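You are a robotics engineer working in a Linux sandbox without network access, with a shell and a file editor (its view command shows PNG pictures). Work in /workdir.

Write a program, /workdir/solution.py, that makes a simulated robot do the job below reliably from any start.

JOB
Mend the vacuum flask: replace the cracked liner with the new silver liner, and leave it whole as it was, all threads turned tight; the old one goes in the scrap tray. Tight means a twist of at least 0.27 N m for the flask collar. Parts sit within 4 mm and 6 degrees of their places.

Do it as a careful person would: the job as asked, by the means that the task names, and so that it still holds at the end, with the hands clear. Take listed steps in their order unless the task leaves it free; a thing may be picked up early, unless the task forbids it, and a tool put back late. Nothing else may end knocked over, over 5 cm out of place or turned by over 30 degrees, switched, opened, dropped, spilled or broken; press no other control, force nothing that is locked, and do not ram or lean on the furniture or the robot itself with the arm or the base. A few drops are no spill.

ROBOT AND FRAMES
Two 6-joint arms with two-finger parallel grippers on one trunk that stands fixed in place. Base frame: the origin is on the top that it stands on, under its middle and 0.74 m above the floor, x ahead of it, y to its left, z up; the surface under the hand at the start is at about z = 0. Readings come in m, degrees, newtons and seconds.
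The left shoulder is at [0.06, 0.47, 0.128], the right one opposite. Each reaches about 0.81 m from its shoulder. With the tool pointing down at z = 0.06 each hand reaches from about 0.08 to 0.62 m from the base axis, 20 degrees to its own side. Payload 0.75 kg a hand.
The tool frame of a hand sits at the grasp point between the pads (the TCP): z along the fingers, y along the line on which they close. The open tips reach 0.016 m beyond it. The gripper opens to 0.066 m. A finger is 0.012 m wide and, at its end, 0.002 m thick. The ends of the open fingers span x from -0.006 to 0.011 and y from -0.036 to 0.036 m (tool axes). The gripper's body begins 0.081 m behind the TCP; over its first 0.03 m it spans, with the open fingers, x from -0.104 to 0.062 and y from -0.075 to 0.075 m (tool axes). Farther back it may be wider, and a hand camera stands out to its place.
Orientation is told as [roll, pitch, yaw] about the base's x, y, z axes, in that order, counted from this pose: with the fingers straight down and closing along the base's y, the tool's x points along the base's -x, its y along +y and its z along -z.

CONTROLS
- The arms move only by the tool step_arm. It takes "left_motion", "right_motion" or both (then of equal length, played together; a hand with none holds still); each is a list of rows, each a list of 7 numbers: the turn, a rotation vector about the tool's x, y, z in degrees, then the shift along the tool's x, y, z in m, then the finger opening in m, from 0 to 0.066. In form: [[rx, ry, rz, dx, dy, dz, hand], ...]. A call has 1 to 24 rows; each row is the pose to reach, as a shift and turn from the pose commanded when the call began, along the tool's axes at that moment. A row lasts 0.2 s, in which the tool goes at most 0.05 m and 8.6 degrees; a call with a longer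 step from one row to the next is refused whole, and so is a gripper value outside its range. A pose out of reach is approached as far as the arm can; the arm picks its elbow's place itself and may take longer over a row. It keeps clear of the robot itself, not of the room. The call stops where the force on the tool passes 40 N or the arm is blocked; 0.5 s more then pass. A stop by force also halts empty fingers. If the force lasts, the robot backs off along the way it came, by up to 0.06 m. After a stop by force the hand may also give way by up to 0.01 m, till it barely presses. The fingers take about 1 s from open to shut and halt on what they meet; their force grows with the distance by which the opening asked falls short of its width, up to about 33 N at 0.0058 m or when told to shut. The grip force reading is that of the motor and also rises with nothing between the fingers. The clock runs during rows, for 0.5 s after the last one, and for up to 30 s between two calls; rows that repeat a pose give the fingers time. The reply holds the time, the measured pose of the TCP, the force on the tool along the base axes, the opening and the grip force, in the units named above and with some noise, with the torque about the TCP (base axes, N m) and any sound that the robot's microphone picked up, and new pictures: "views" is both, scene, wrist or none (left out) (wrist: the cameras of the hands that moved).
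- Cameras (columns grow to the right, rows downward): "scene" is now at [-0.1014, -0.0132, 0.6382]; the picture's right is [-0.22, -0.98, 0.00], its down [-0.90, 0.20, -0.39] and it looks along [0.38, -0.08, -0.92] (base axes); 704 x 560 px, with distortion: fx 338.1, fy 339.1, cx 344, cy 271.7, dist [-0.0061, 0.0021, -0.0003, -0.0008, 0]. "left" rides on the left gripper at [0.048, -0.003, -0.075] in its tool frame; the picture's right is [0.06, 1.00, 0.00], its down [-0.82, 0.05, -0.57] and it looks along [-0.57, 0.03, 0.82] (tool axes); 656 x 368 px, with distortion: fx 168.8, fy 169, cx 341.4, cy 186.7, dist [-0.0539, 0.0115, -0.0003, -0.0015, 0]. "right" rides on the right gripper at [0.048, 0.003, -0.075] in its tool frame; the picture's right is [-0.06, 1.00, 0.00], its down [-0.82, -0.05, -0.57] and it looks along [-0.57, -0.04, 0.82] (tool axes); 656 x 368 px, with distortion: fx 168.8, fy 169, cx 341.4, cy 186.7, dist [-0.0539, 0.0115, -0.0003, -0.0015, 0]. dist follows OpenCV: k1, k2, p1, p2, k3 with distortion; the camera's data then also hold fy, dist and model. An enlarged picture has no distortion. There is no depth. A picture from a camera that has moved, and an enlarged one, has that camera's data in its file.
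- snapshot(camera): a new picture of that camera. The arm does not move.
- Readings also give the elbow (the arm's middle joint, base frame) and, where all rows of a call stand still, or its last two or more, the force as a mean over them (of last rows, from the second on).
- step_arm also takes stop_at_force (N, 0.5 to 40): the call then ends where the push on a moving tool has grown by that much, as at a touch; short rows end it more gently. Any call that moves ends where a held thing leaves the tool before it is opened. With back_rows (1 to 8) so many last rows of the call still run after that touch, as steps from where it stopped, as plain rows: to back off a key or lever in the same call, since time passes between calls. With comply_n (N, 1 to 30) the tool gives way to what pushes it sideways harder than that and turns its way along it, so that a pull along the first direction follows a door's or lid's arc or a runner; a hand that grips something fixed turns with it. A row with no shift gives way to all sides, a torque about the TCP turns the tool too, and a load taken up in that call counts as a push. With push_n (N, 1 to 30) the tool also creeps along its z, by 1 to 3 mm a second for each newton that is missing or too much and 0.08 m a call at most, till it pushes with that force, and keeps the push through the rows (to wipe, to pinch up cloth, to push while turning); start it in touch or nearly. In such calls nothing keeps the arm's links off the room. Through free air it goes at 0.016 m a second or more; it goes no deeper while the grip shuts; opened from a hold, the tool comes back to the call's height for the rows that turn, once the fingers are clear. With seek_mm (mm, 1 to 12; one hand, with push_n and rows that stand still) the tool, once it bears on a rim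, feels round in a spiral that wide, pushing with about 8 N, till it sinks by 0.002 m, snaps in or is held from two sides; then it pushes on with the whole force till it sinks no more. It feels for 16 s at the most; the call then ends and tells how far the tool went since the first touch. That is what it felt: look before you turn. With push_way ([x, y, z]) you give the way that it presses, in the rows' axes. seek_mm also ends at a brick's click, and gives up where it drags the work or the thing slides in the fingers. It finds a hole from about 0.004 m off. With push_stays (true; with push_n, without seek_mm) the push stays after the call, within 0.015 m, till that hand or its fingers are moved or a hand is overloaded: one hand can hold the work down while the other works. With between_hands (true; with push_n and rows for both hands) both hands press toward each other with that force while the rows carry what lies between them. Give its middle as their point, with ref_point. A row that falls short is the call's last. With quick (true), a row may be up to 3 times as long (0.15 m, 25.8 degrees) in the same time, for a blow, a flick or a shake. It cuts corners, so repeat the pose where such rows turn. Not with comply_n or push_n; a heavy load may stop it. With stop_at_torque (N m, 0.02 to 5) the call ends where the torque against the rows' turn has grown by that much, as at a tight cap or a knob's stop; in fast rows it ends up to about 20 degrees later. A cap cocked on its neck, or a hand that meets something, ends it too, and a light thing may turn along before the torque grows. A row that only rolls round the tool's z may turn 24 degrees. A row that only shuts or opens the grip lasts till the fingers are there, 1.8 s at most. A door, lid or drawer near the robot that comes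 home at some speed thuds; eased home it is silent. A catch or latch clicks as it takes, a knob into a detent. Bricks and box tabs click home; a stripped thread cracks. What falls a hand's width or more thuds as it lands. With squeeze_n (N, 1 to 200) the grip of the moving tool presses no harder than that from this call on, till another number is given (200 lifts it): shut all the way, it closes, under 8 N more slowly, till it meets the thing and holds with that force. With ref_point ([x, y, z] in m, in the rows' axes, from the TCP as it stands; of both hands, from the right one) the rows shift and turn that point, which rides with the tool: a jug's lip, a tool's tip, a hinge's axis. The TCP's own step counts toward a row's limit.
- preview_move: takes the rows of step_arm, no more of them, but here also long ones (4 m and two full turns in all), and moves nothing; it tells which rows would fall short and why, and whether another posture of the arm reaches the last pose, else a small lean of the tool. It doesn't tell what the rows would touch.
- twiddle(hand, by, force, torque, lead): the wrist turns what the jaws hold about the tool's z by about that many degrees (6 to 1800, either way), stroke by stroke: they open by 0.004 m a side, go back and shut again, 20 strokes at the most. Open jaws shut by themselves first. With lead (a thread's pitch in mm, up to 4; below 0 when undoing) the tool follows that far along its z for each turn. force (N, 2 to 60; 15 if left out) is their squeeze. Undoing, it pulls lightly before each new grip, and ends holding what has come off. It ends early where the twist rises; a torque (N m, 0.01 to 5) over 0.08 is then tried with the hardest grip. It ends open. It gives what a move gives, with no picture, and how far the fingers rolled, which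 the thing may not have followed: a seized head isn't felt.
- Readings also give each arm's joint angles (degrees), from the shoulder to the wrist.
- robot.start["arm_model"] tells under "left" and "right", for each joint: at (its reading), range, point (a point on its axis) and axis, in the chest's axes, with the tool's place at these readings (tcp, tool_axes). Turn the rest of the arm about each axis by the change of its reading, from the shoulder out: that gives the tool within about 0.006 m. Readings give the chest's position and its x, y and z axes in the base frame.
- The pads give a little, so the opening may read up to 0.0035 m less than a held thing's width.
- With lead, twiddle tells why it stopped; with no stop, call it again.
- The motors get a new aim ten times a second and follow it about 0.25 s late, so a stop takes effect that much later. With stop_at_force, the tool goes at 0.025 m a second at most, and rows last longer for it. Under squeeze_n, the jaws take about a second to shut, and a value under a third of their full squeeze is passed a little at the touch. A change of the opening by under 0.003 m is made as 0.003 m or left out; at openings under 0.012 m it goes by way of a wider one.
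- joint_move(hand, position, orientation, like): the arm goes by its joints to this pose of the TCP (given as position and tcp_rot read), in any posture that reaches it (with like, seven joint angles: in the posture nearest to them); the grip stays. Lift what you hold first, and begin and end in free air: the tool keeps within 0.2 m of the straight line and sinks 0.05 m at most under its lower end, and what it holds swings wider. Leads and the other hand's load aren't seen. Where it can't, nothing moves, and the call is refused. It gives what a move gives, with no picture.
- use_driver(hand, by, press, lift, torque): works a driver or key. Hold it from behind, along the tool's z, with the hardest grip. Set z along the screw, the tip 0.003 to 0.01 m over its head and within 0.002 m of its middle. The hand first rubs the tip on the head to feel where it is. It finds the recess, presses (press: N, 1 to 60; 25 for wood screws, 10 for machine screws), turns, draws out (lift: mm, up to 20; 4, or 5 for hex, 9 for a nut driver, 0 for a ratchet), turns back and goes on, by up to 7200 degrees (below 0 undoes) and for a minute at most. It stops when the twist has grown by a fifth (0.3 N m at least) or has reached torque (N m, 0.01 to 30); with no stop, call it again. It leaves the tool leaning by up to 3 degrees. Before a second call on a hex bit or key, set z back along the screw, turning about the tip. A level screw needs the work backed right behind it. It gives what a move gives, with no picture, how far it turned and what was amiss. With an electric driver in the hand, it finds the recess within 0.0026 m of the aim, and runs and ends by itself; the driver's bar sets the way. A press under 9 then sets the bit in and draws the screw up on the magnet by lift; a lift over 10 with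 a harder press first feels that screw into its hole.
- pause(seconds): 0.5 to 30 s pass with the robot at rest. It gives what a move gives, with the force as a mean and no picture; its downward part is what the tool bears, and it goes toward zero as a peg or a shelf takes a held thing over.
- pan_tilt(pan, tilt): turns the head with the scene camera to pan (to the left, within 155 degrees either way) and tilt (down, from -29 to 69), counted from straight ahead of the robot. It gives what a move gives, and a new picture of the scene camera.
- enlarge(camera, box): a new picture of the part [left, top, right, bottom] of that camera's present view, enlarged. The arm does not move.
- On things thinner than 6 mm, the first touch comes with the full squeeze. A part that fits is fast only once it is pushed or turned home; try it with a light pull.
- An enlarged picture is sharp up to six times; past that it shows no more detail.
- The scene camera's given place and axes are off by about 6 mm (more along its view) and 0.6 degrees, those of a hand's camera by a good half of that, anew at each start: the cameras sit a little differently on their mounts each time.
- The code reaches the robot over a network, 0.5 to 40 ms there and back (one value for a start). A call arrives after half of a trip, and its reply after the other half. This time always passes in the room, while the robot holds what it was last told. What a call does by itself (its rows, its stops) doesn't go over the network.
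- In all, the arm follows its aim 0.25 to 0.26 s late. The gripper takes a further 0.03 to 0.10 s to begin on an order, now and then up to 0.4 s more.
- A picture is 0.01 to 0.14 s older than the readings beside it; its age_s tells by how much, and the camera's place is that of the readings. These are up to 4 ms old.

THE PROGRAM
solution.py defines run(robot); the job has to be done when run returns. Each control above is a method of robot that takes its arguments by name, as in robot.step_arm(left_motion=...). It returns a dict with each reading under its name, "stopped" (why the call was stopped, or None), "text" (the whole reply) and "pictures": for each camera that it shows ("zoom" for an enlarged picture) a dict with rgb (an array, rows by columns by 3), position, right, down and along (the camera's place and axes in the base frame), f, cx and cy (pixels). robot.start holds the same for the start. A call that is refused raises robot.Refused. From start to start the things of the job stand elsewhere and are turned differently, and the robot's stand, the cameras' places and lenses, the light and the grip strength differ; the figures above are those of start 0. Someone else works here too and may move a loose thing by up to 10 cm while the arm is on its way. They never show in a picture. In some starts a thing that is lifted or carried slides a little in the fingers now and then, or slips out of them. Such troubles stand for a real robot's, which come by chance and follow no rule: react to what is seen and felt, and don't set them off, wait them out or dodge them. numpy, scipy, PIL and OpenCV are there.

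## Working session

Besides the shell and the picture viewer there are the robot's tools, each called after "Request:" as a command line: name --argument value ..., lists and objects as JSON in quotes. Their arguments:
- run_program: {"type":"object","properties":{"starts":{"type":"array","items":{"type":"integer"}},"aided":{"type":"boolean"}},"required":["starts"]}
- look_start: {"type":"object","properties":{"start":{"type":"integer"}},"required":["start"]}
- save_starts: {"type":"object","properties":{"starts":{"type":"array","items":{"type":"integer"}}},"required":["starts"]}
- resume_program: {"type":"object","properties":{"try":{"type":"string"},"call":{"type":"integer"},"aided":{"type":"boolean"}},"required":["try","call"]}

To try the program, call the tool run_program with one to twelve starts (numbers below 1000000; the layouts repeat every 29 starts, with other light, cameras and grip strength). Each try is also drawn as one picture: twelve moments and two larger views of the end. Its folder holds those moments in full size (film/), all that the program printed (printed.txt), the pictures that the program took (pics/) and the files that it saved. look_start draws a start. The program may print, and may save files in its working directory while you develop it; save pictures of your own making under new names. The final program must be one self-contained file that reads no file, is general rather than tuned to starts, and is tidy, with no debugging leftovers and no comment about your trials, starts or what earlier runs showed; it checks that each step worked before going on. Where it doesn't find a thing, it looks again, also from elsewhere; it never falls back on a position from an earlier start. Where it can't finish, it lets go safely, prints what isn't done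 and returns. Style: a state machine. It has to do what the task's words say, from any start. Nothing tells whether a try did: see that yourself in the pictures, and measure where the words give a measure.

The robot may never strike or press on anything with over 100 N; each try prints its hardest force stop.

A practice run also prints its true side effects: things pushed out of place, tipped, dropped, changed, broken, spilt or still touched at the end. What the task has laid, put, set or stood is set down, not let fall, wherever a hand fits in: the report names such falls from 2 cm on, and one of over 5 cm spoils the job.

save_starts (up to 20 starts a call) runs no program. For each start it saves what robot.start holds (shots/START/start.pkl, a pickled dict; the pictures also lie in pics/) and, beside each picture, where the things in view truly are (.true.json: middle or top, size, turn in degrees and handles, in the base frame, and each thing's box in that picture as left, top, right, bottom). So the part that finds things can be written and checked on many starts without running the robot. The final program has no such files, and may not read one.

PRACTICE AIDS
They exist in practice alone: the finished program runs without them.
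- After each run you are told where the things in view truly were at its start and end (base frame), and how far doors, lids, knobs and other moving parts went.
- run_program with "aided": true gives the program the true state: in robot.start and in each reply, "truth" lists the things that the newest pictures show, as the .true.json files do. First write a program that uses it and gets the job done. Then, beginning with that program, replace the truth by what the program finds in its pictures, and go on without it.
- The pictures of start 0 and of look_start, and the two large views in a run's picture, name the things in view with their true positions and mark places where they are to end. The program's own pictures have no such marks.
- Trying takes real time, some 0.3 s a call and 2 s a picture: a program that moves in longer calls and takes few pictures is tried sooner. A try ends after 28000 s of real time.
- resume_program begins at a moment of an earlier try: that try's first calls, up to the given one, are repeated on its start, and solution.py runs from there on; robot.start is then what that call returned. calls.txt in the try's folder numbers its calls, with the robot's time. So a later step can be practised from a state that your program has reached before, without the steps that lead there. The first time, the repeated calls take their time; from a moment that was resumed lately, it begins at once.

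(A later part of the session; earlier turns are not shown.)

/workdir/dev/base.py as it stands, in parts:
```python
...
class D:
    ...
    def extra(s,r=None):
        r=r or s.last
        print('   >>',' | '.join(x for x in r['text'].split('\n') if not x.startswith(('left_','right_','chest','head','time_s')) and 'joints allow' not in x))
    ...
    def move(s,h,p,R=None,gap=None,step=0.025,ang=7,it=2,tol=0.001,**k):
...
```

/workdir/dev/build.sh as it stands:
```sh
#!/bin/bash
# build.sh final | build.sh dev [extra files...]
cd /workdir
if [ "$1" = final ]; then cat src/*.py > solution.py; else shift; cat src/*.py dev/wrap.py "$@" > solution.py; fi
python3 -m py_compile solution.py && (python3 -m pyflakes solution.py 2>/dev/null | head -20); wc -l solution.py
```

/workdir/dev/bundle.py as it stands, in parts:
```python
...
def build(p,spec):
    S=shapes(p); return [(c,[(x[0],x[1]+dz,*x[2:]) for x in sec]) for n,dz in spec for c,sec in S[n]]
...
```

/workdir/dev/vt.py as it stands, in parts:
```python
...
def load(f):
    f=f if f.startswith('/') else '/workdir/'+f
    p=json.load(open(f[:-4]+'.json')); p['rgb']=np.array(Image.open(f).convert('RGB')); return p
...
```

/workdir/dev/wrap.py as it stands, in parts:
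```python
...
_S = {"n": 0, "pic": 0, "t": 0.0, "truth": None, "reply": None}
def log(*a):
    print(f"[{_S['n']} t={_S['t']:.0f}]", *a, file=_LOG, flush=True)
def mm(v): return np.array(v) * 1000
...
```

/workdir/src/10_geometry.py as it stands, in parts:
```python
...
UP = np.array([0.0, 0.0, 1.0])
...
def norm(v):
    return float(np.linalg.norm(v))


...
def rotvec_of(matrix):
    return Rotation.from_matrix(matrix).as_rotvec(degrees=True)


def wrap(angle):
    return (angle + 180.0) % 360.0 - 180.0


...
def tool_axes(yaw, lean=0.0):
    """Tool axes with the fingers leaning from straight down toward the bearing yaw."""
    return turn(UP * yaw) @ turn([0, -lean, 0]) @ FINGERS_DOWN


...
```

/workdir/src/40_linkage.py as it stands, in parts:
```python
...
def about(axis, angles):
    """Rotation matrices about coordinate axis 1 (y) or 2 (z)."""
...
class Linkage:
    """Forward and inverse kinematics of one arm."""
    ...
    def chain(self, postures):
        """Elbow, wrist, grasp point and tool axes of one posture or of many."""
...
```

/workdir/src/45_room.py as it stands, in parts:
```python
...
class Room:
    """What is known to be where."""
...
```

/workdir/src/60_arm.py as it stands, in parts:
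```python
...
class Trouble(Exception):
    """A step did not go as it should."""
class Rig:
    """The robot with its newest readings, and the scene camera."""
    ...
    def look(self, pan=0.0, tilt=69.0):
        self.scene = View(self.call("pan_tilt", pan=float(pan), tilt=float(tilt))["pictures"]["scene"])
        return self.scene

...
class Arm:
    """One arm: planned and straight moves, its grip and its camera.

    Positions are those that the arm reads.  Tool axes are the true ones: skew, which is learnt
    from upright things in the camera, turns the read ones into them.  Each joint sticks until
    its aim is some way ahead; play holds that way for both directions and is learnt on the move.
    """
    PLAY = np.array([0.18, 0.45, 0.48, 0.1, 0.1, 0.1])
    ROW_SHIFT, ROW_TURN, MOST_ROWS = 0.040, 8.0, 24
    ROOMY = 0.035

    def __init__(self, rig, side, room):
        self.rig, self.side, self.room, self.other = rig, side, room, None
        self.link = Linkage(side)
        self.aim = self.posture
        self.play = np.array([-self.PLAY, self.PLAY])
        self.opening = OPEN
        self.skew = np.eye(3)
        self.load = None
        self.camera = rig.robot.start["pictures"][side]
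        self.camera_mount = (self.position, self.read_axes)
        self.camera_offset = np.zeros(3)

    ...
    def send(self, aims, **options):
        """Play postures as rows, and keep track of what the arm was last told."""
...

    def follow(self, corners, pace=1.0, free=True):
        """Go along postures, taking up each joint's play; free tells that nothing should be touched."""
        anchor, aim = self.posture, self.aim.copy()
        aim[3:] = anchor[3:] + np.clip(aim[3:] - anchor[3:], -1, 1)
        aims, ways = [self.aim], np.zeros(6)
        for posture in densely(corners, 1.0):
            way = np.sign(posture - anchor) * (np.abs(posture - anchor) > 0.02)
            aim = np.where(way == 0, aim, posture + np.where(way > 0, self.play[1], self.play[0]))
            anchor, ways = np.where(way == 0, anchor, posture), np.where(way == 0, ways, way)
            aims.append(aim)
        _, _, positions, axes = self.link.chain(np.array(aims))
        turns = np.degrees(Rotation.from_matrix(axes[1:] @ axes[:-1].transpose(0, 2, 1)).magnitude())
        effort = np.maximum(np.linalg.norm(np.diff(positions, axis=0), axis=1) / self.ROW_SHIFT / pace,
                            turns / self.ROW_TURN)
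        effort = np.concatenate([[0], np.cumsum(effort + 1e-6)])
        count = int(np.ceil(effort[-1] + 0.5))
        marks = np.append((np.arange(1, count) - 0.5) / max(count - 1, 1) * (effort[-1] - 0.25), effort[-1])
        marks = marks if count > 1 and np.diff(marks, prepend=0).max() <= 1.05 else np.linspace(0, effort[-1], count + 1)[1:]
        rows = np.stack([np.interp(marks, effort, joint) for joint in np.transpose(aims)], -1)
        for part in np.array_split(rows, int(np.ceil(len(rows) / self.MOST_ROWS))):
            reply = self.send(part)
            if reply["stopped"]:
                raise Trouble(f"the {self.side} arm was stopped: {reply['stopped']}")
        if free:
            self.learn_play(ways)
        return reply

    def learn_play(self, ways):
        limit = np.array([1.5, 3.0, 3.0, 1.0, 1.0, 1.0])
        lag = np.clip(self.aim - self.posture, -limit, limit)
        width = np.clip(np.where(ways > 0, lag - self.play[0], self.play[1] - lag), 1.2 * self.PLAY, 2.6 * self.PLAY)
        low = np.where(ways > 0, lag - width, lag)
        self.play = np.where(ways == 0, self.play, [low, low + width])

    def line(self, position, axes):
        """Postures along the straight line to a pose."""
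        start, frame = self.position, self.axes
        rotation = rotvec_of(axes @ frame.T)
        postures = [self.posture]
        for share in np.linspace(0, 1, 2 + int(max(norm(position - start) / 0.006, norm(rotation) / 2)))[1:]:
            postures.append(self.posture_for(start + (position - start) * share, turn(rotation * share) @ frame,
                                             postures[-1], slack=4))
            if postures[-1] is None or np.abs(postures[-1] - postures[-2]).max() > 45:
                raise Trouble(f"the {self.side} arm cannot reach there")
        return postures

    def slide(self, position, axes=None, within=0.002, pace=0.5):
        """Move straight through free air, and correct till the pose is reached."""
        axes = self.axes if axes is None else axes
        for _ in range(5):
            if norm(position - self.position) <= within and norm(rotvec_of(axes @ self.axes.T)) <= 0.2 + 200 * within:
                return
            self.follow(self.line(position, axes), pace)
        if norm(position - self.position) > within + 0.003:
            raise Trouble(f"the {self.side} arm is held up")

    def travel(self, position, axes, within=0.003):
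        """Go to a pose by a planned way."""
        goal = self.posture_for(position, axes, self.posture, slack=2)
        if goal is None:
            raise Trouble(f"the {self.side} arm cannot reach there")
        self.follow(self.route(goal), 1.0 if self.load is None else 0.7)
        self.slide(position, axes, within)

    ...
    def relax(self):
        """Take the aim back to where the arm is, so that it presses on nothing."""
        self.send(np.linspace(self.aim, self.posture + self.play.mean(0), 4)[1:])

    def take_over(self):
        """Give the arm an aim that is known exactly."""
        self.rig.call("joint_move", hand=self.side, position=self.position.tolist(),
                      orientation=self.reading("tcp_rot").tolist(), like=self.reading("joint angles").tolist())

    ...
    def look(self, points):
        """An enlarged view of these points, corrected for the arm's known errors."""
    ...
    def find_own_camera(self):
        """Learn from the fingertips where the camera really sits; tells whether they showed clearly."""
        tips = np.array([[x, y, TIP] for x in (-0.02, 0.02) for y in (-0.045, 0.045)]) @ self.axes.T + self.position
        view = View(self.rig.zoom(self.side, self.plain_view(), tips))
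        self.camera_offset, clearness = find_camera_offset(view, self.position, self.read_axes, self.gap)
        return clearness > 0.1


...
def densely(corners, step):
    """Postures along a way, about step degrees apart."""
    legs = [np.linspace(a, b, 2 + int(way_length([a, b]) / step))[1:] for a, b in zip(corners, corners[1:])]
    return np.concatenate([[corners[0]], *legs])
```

```bash
cd /workdir; cat > /tmp/a.py <<'E'
exec(open('/workdir/dev/vt.py').read())
np.set_printoptions(precision=2,suppress=True,floatmode='fixed',sign=' ')
D=pickle.load(open('runs/030_start1/id.pkl','rb')); L=Linkage('right')
pp=None
for i,(k,n,t,aim,q,F) in enumerate(D[:25]):
    _,_,pa,Ra=L.chain(aim); _,_,p,R=L.chain(q); W=about(2,q[0])
    if pp is not None: print('d aim',(pa-pp[0])@W*1000,'d meas',(p-pp[1])@W*1000,'lag',(pa-p)@W*1000,'rot lag',rotvec_of(Ra@R.T)@W,F)
    pp=(pa,p)
E
python3 /tmp/a.py; sed -n '8,14p' runs/030_start1/log.txt | cut -c1-130
```

```text
d aim [ 0.45  2.27 -0.13] d meas [ 0.03  1.93 -0.30] lag [ 0.17  1.30  1.07] rot lag [ 0.25  0.03  0.05] [-0.70 -1.30  0.30]
d aim [ 0.44  2.27 -0.13] d meas [-0.15  2.55 -1.90] lag [ 0.76  1.02  2.84] rot lag [-0.09 -0.35  0.01] [-3.00 -2.10 -2.20]
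d aim [ 0.44  2.27 -0.13] d meas [-0.03  1.75 -0.80] lag [ 1.24  1.54  3.51] rot lag [ 0.12 -0.41  0.15] [-6.10 -3.80 -6.20]
d aim [ 0.43  2.27 -0.13] d meas [ 0.43  2.31 -0.70] lag [ 1.25  1.49  4.09] rot lag [ 0.03 -0.67  0.21] [-7.30 -2.70 -5.50]
d aim [ 0.43  2.27 -0.12] d meas [ 0.83  2.47 -0.40] lag [ 0.85  1.28  4.36] rot lag [ 0.09 -0.56  0.17] [-5.00 -2.20 -4.60]
d aim [ 0.42  2.27 -0.12] d meas [ 0.44  2.53  0.60] lag [ 0.85  1.00  3.64] rot lag [-0.01 -0.82  0.13] [-6.40 -3.40 -6.50]
d aim [ 0.42  2.27 -0.12] d meas [-0.03  2.42 -0.10] lag [ 1.31  0.85  3.62] rot lag [ 0.22 -0.57  0.28] [-5.40 -2.50 -4.40]
d aim [ 0.41  2.27 -0.12] d meas [ 1.21  1.76 -0.60] lag [ 0.51  1.35  4.10] rot lag [ 0.11 -0.82  0.14] [-7.50 -3.40 -5.70]
d aim [ 0.41  2.27 -0.12] d meas [-0.17  1.83  0.20] lag [ 1.10  1.78  3.78] rot lag [ 0.25 -0.52  0.01] [-4.40 -1.90 -3.70]
d aim [ 0.40  2.27 -0.12] d meas [-0.72  2.30 -0.40] lag [ 2.23  1.75  4.07] rot lag [ 0.05 -0.73  0.08] [-5.90 -3.40 -6.30]
d aim [-0.40 -2.27  0.12] d meas [ 0.07 -0.58  0.00] lag [ 1.76  0.06  4.18] rot lag [-0.05 -0.94  0.12] [-2.50 -0.70 -0.60]
d aim [-0.41 -2.26  0.12] d meas [ 0.26  0.10 -0.10] lag [ 1.08 -2.30  4.40] rot lag [-0.27 -1.20  0.06] [-1.40  0.00 -0.70]
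d aim [-0.42 -2.27  0.12] d meas [ 1.29 -3.52 -0.30] lag [-0.61 -1.04  4.82] rot lag [-0.02 -1.12 -0.02] [ 0.70  1.20  0.60]
d aim [-0.42 -2.27  0.12] d meas [ 0.11 -2.01  0.10] lag [-1.13 -1.30  4.84] rot lag [-0.25 -1.37 -0.08] [ 3.00  1.60  2.50]
d aim [-0.43 -2.27  0.12] d meas [ 0.78 -1.97 -1.40] lag [-2.34 -1.59  6.36] rot lag [-0.08 -1.47 -0.25] [ 5.00  2.70  4.00]
d aim [-0.43 -2.27  0.12] d meas [ 0.68 -2.24 -0.60] lag [-3.43 -1.63  7.09] rot lag [-0.36 -1.60 -0.29] [ 5.80  2.60  4.10]
d aim [-0.44 -2.27  0.13] d meas [ 0.40 -2.66 -0.40] lag [-4.26 -1.25  7.61] rot lag [-0.07 -1.63 -0.17] [ 6.40  3.70  4.40]
d aim [-0.44 -2.27  0.13] d meas [ 0.08 -2.42 -0.50] lag [-4.78 -1.12  8.24] rot lag [-0.20 -1.92  0.18] [ 6.90  4.10  5.40]
d aim [-0.44 -2.27  0.13] d meas [-0.51 -1.52 -0.20] lag [-4.70 -1.89  8.57] rot lag [-0.41 -1.86  0.14] [ 6.40  3.90  5.40]
d aim [-0.45 -2.26  0.13] d meas [-0.68 -2.21 -0.10] lag [-4.47 -1.96  8.80] rot lag [-0.16 -1.99  0.07] [ 6.30  3.00  4.90]
d aim [-0.46 -2.27  0.13] d meas [-0.45 -2.73  0.40] lag [-4.47 -1.52  8.53] rot lag [-0.24 -1.86  0.03] [ 7.10  3.60  3.50]
d aim [-0.46 -2.26  0.13] d meas [-0.35 -2.23  0.70] lag [-4.58 -1.57  7.97] rot lag [-0.09 -1.95  0.08] [ 8.20  2.90  5.00]
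d aim [-0.47 -2.26  0.14] d meas [-0.61 -1.27  0.80] lag [-4.44 -2.58  7.30] rot lag [-0.27 -1.78 -0.06] [ 6.60  3.40  6.30]
d aim [-0.47 -2.26  0.14] d meas [-1.24 -3.49 -0.70] lag [-3.66 -1.38  8.14] rot lag [-0.06 -1.99 -0.11] [ 7.60  3.20  5.60]
[8 t=7]   R 1r p=[ 358.3 -338.9  285.8] q=[ 23.   -3.1  82.7   1.2 103.9  23.1] F=[-5.0, -2.2, -4.6] Mz=-0.03 gap=66.0/0   
[9 t=7]   R 1r p=[ 357.7 -336.4  286.4] q=[ 23.2  -2.7  82.2   1.6 104.6  23.4] F=[-6.4, -3.4, -6.5] Mz=0.01 gap=66.0/0   
[10 t=8]   R 1r p=[ 356.7 -334.2  286.3] q=[ 23.6  -2.7  82.2   1.6 104.6  23.8] F=[-5.4, -2.5, -4.4] Mz=0.02 gap=66.0/0   
[11 t=9]   R 1r p=[ 357.1 -332.1  285.7] q=[ 23.8  -2.1  81.6   1.9 105.1  23.8] F=[-7.5, -3.4, -5.7] Mz=-0.03 gap=66.0/0   
[12 t=10]   R 1r p=[ 356.2 -330.5  285.9] q=[ 24.   -2.1  81.6   2.1 105.1  23.9] F=[-4.4, -1.9, -3.7] Mz=0.03 gap=66.0/0   
[13 t=10]   R 1r p=[ 354.6 -328.7  285.5] q=[ 24.1  -2.   81.6   2.5 105.4  24.2] F=[-5.9, -3.4, -6.3] Mz=0.01 gap=66.0/0   
[14 t=11]   R 1r p=[ 354.9 -329.2  285.5] q=[ 24.2  -2.   81.6   2.4 105.4  24.2] F=[-2.5, -0.7, -0.6] Mz=0.0 gap=66.0/0   
```

```bash
cd /workdir
python3 - <<'E'
s=open('src/60_arm.py').read()
s=s.replace('''Each joint sticks until
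    its aim is some way ahead; play holds that way for both directions and is learnt on the move.
    """
    PLAY = np.array([0.18, 0.45, 0.48, 0.1, 0.1, 0.1])
''','''Each joint hangs back from
    its aim by sag and sticks within play to either side of that; both are learnt on the move.
    """
    PLAY = np.array([0.18, 0.6, 0.55, 0.15, 0.2, 0.15])
''')
s=s.replace('''        self.play = np.array([-self.PLAY, self.PLAY])
''','''        self.sag, self.play, self.ways = np.zeros(6), self.PLAY.copy(), np.zeros(6)
''')
a=s.index("    def follow(self"); b=s.index("    def line(self")
s=s[:a]+'''    def follow(self, corners, pace=1.0, free=True):
        """Go along postures, taking up each joint's play; free tells that nothing should be touched."""
        start, aim = self.posture, self.aim.copy()
        aim[3:] = start[3:] + np.clip(aim[3:] - start[3:], -1, 1)
        anchor, aims, ways = start, [self.aim], np.zeros(6)
        for posture in densely(corners, 1.0):
            way = np.sign(posture - anchor) * (np.abs(posture - anchor) > self.STILL)
            aim = np.where(way == 0, aim, posture + self.sag + way * self.play)
            anchor, ways = np.where(way == 0, anchor, posture), np.where(way == 0, ways, way)
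            aims.append(aim)
        rows = self.paced(np.array(aims), pace)
        for part in np.array_split(rows, int(np.ceil(len(rows) / self.MOST_ROWS))):
            reply = self.send(part)
            if reply["stopped"]:
                raise Trouble(f"the {self.side} arm was stopped: {reply['stopped']}")
        if free:
            miss = np.clip(self.aim - self.posture - self.sag - ways * self.play, -1, 1) * (ways != 0)
            turned_back = (ways * self.ways < 0) & (np.abs(corners[-1] - start).max() < 15)
            self.sag += miss * np.where(turned_back, 0.35, 0.7)
            self.play = np.clip(self.play + 0.35 * miss * ways * turned_back, 0.5 * self.PLAY, 2 * self.PLAY)
        self.ways = np.where(ways == 0, self.ways, ways)
        return reply

    def paced(self, aims, pace):
        """Rows along a run of aims that start gently and ease into their end."""
        _, _, positions, axes = self.link.chain(aims)
        turns = np.degrees(Rotation.from_matrix(axes[1:] @ axes[:-1].transpose(0, 2, 1)).magnitude())
        shifts = np.linalg.norm(np.diff(positions, axis=0), axis=1)
        effort = np.cumsum([0, *np.maximum(shifts / (self.ROW_SHIFT * pace), turns / self.ROW_TURN) + 1e-6])
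        cruise = max(int(np.ceil(effort[-1] - 1.25)), 0)
        shares = np.cumsum([0.5] + [1.0] * cruise + [0.5, 0.2, 0.05])
        return np.stack([np.interp(shares / shares[-1] * effort[-1], effort, joint) for joint in aims.T], -1)

'''+s[b:]
s=s.replace('''    ROW_SHIFT, ROW_TURN''','''    STILL = np.array([0.03, 0.04, 0.04, 0.08, 0.08, 0.2])
    ROW_SHIFT, ROW_TURN''')
a=s.index("    def slide(self"); b=s.index("    def travel(self")
s=s[:a]+'''    def slide(self, position, axes=None, within=0.002, pace=0.5):
        """Move straight through free air, and correct till the tool is within that of the place sideways."""
        axes = self.axes if axes is None else axes
        for _ in range(10):
            if (norm((position - self.position) * [1, 1, 0.5]) <= within
                    and norm(rotvec_of(axes @ self.axes.T)) <= 0.4 + 200 * within):
                return
            self.follow(self.line(position, axes), pace)
        if norm(position - self.position) > within + 0.003:
            raise Trouble(f"the {self.side} arm is held up")

'''+s[b:]
s=s.replace("self.posture + self.play.mean(0)","self.posture + self.sag")
open('src/60_arm.py','w').write(s)
E
cat > /tmp/p.py <<'E'

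def run(robot):
    rig=Rig(robot); room=Room(); arms=[Arm(rig,s,room) for s in('left','right')]
    arms[0].other,arms[1].other=arms[1],arms[0]
    for a in arms:
        q=a.posture; a.take_over(); a.aim=q
        a.slide(np.array([0.28,-0.42*a.link.mirror,0.34]),tool_axes(0),0.005,pace=1)
    v=rig.look(); r=_S['reply']
    out=dict(scene=r['pictures']['scene'],truth=r.get('truth'),post=[a.posture for a in arms])
    for a in arms:
        ok=a.find_own_camera(); log('cam',ok,mm(a.camera_offset))
    pickle.dump(out,open('survey.pkl','wb'))
    a=arms[0]; R=tool_axes(90); p=np.array([0.5,0.44,0.26]); a.travel(p,R)
    for d in ([0.002,0,0],[0,0.04,0],[0,-0.04,0],[-0.002,-0.002,0],[0,0,-0.03],[0.001,0.001,0],'f','u','F'):
        n=_S['n']
        if d in('f','F'):
            E=[]
            for i in range(8):
                p=p-UP*0.004; a.follow(a.line(p,R),0.25,free=(d=='F')); E.append(mm(a.position-p))
            log('step feel',d,'rms',np.sqrt(np.mean(np.square(E),0)),'max',np.abs(E).max(0)); continue
        p=p+(UP*0.03 if d=='u' else d); a.slide(p,R,0.0007); log('step',d,_S['n']-n,'err',mm(a.position-p),'sag',a.sag[:3]*10,'play',a.play[:5]*10)
E
dev/build.sh dev /tmp/p.py
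```

```text
1059 solution.py
```

Request:
run_program --starts '[1,2,3]' --aided true

```text
start 1: the program ran to its end; ended at 75 s after 55 calls; force stops 0; side effects: none; picture: runs/031_start1/film.png
truly, at the start (base frame, m): flask casing middle [0.212, -0.095, 0.068], turned -6.0 degrees; new silver liner middle [0.192, -0.197, 0.088], turned 172.0 degrees; flask collar middle [0.187, -0.092, 0.157], turned -6.0 degrees; flask cup middle [0.187, -0.092, 0.194], turned -6.0 degrees; scrap top [0.098, 0.218, 0.004], turned -84.0 degrees; leaflet middle [0.463, -0.01, 0.133], turned -76.0 degrees; liner holder middle [0.202, -0.3, 0.02], turned -90.0 degrees
truly, at the end (base frame, m): flask casing middle [0.212, -0.095, 0.068], turned -6.0 degrees; new silver liner middle [0.192, -0.197, 0.088], turned 172.0 degrees; flask collar middle [0.187, -0.092, 0.157], turned -6.0 degrees; flask cup middle [0.187, -0.092, 0.194], turned -6.0 degrees; scrap top [0.098, 0.218, 0.004], turned -84.0 degrees; liner holder middle [0.202, -0.3, 0.02], turned -90.0 degrees

start 2: the program ran to its end; ended at 65 s after 49 calls; force stops 0; side effects: none; picture: runs/031_start2/film.png
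truly, at the start (base frame, m): flask casing middle [0.253, 0.017, 0.068], turned -43.0 degrees; new silver liner middle [0.065, -0.222, 0.032], turned 178.0 degrees; flask collar middle [0.234, 0.034, 0.157], turned -43.0 degrees; flask cup middle [0.234, 0.034, 0.194], turned -43.0 degrees; scrap top [0.056, 0.189, 0.004], turned -82.0 degrees; leaflet middle [0.47, 0.081, 0.133], turned -96.0 degrees; scrap tray middle [0.056, 0.189, 0.02], turned -82.0 degrees; liner holder middle [0.202, -0.25, 0.02], turned -90.0 degrees
truly, at the end (base frame, m): flask casing middle [0.253, 0.017, 0.068], turned -43.0 degrees; new silver liner middle [0.065, -0.222, 0.032], turned 178.0 degrees; flask collar middle [0.234, 0.034, 0.157], turned -43.0 degrees; flask cup middle [0.234, 0.034, 0.194], turned -43.0 degrees; scrap top [0.056, 0.189, 0.004], turned -82.0 degrees; leaflet middle [0.47, 0.081, 0.133], turned -96.0 degrees; liner holder middle [0.202, -0.25, 0.02], turned -90.0 degrees

start 3: the program ran to its end; ended at 70 s after 52 calls; force stops 0; side effects: none; picture: runs/031_start3/film.png
truly, at the start (base frame, m): flask casing middle [0.093, -0.133, 0.068], turned -143.0 degrees; new silver liner middle [0.14, 0.019, 0.088], turned -12.0 degrees; flask collar middle [0.113, -0.118, 0.157], turned -143.0 degrees; flask cup middle [0.113, -0.118, 0.194], turned -143.0 degrees; scrap top [0.199, 0.226, 0.004], turned -62.0 degrees; liner holder middle [0.152, -0.3, 0.02], turned -90.0 degrees; scrap tray middle [0.199, 0.226, 0.02], turned -62.0 degrees; leaflet middle [0.451, -0.048, 0.133], turned -88.0 degrees
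truly, at the end (base frame, m): flask casing middle [0.093, -0.133, 0.068], turned -143.0 degrees; new silver liner middle [0.14, 0.019, 0.088], turned -12.0 degrees; flask collar middle [0.113, -0.118, 0.157], turned -143.0 degrees; flask cup middle [0.113, -0.118, 0.194], turned -143.0 degrees; scrap top [0.199, 0.226, 0.004], turned -62.0 degrees; liner holder middle [0.152, -0.3, 0.02], turned -90.0 degrees; scrap tray middle [0.199, 0.226, 0.02], turned -62.0 degrees
```

```bash
cd /workdir; grep -h step runs/031_*/log.txt | cut -c1-150
```

```text
[17 t=22] step [0.002, 0, 0] 9 err [-0.3  0.1 -0.9] sag [  0.6 -15.3  -4.3] play [1.1 8.3 4.  0.8 1.8]
[24 t=32] step [0, 0.04, 0] 7 err [0.4 0.2 0.9] sag [  0.1 -12.3  -2.7] play [1.5 8.2 3.5 0.8 2.3]
[25 t=33] step [0, -0.04, 0] 1 err [ 0.2  0.3 -0.5] sag [ -0.2 -11.9  -4.1] play [1.5 8.2 3.5 0.8 2.3]
[31 t=41] step [-0.002, -0.002, 0] 6 err [0.  0.6 0.2] sag [ -0.  -13.7  -2.3] play [ 1.6 10.2  2.8  1.1  1.7]
[33 t=44] step [0, 0, -0.03] 2 err [-0.4  0.  -0.1] sag [  0.1 -12.3  -4.1] play [ 1.9 11.   4.5  0.8  2.9]
[34 t=45] step [0.001, 0.001, 0] 1 err [0.6 0.2 0.4] sag [  0.2 -12.3  -3.8] play [ 2.  11.   4.3  1.2  3.3]
[42 t=57] step feel f rms [0.5 0.7 1. ] max [0.8 1.7 1.9]
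[47 t=63] step u 5 err [0.6 0.  0.7] sag [ -0.2 -11.7  -4.5] play [ 2.4 11.8  5.1  1.6  1.6]
[55 t=75] step feel F rms [0.4 0.8 1.4] max [0.7 1.3 3.2]
[10 t=13] step [0.002, 0, 0] 2 err [ 0.   0.2 -0.9] sag [ 0.7 -8.  -0.2] play [1.8 6.  5.5 1.5 2.4]
[15 t=19] step [0, 0.04, 0] 5 err [-0.2 -0.5 -0.1] sag [  0.6 -14.6  -3.6] play [2.1 7.4 3.1 1.8 1.6]
[18 t=24] step [0, -0.04, 0] 3 err [0.2 0.4 0.4] sag [  0.3 -12.5  -2.4] play [2.1 8.4 2.8 1.8 1. ]
[21 t=28] step [-0.002, -0.002, 0] 3 err [-0.2  0.3 -0.4] sag [  0.5 -14.7  -2.5] play [2.1 9.6 3.  1.5 1.1]
[23 t=30] step [0, 0, -0.03] 2 err [-0.4  0.1 -0.2] sag [  0.1 -13.9  -4.6] play [2.5 9.6 3.9 1.4 2.2]
[31 t=41] step [0.001, 0.001, 0] 8 err [ 0.1  0.3 -0.7] sag [ -0.  -12.7  -2.6] play [ 2.2 11.3  3.   0.9  3.5]
[39 t=51] step feel f rms [0.3 0.4 0.7] max [0.5 0.9 1.4]
[41 t=54] step u 2 err [ 0.1  0.5 -0.8] sag [ -0.1 -13.9  -2.2] play [ 2.1 10.7  2.8  0.9  2. ]
[49 t=65] step feel F rms [0.4 0.5 0.6] max [0.7 0.9 1.1]
[13 t=16] step [0.002, 0, 0] 5 err [-0.3  0.  -0.2] sag [ -0.7 -12.1  -1.8] play [1.7 6.5 3.1 1.1 1.7]
[14 t=18] step [0, 0.04, 0] 1 err [0.2 0.3 0. ] sag [ -0.9 -13.5   0.4] play [1.6 6.5 3.1 1.1 1.7]
[19 t=25] step [0, -0.04, 0] 5 err [ 0.1 -0.2  0.2] sag [ -0.9 -13.7  -2.1] play [2.  6.4 3.5 1.5 1.3]
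[29 t=38] step [-0.002, -0.002, 0] 10 err [-0.1  0.4  0.3] sag [ -0.7 -12.5  -3.8] play [1.5 7.3 3.1 2.5 1.1]
[30 t=40] step [0, 0, -0.03] 1 err [-0.6  0.  -0.7] sag [ -0.6 -13.1  -3.9] play [1.4 7.3 3.  2.5 1.1]
[31 t=41] step [0.001, 0.001, 0] 1 err [ 0.2 -0.1 -0.1] sag [ -0.6 -13.   -4.1] play [1.5 7.5 3.3 2.5 1.1]
[39 t=52] step feel f rms [0.4 0.4 1.2] max [0.6 0.8 2. ]
[44 t=59] step u 5 err [ 0.2 -0.5 -0.3] sag [ -0.7 -11.4  -3.5] play [1.1 8.9 3.1 2.4 1.3]
[52 t=70] step feel F rms [0.4 0.1 0.5] max [0.8 0.3 0.9]
```

Request:
save_starts --starts '[29,30,31,32,33,34,35,36,37,38,39,40,41,42,43,44,45,46,47,48]'

```text
shots/29: start.pkl, pics/000_scene.true.json, pics/000_right.true.json, pics/000_left.true.json
shots/30: start.pkl, pics/000_scene.true.json, pics/000_right.true.json, pics/000_left.true.json
shots/31: start.pkl, pics/000_scene.true.json, pics/000_right.true.json, pics/000_left.true.json
shots/32: start.pkl, pics/000_scene.true.json, pics/000_right.true.json, pics/000_left.true.json
shots/33: start.pkl, pics/000_scene.true.json, pics/000_right.true.json, pics/000_left.true.json
shots/34: start.pkl, pics/000_scene.true.json, pics/000_right.true.json, pics/000_left.true.json
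shots/35: start.pkl, pics/000_scene.true.json, pics/000_right.true.json, pics/000_left.true.json
shots/36: start.pkl, pics/000_scene.true.json, pics/000_right.true.json, pics/000_left.true.json
shots/37: start.pkl, pics/000_scene.true.json, pics/000_right.true.json, pics/000_left.true.json
shots/38: start.pkl, pics/000_scene.true.json, pics/000_right.true.json, pics/000_left.true.json
shots/39: start.pkl, pics/000_scene.true.json, pics/000_right.true.json, pics/000_left.true.json
shots/40: start.pkl, pics/000_scene.true.json, pics/000_right.true.json, pics/000_left.true.json
shots/41: start.pkl, pics/000_scene.true.json, pics/000_right.true.json, pics/000_left.true.json
shots/42: start.pkl, pics/000_scene.true.json, pics/000_right.true.json, pics/000_left.true.json
shots/43: start.pkl, pics/000_scene.true.json, pics/000_right.true.json, pics/000_left.true.json
shots/44: start.pkl, pics/000_scene.true.json, pics/000_right.true.json, pics/000_left.true.json
shots/45: start.pkl, pics/000_scene.true.json, pics/000_right.true.json, pics/000_left.true.json
shots/46: start.pkl, pics/000_scene.true.json, pics/000_right.true.json, pics/000_left.true.json
shots/47: start.pkl, pics/000_scene.true.json, pics/000_right.true.json, pics/000_left.true.json
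shots/48: start.pkl, pics/000_scene.true.json, pics/000_right.true.json, pics/000_left.true.json
```

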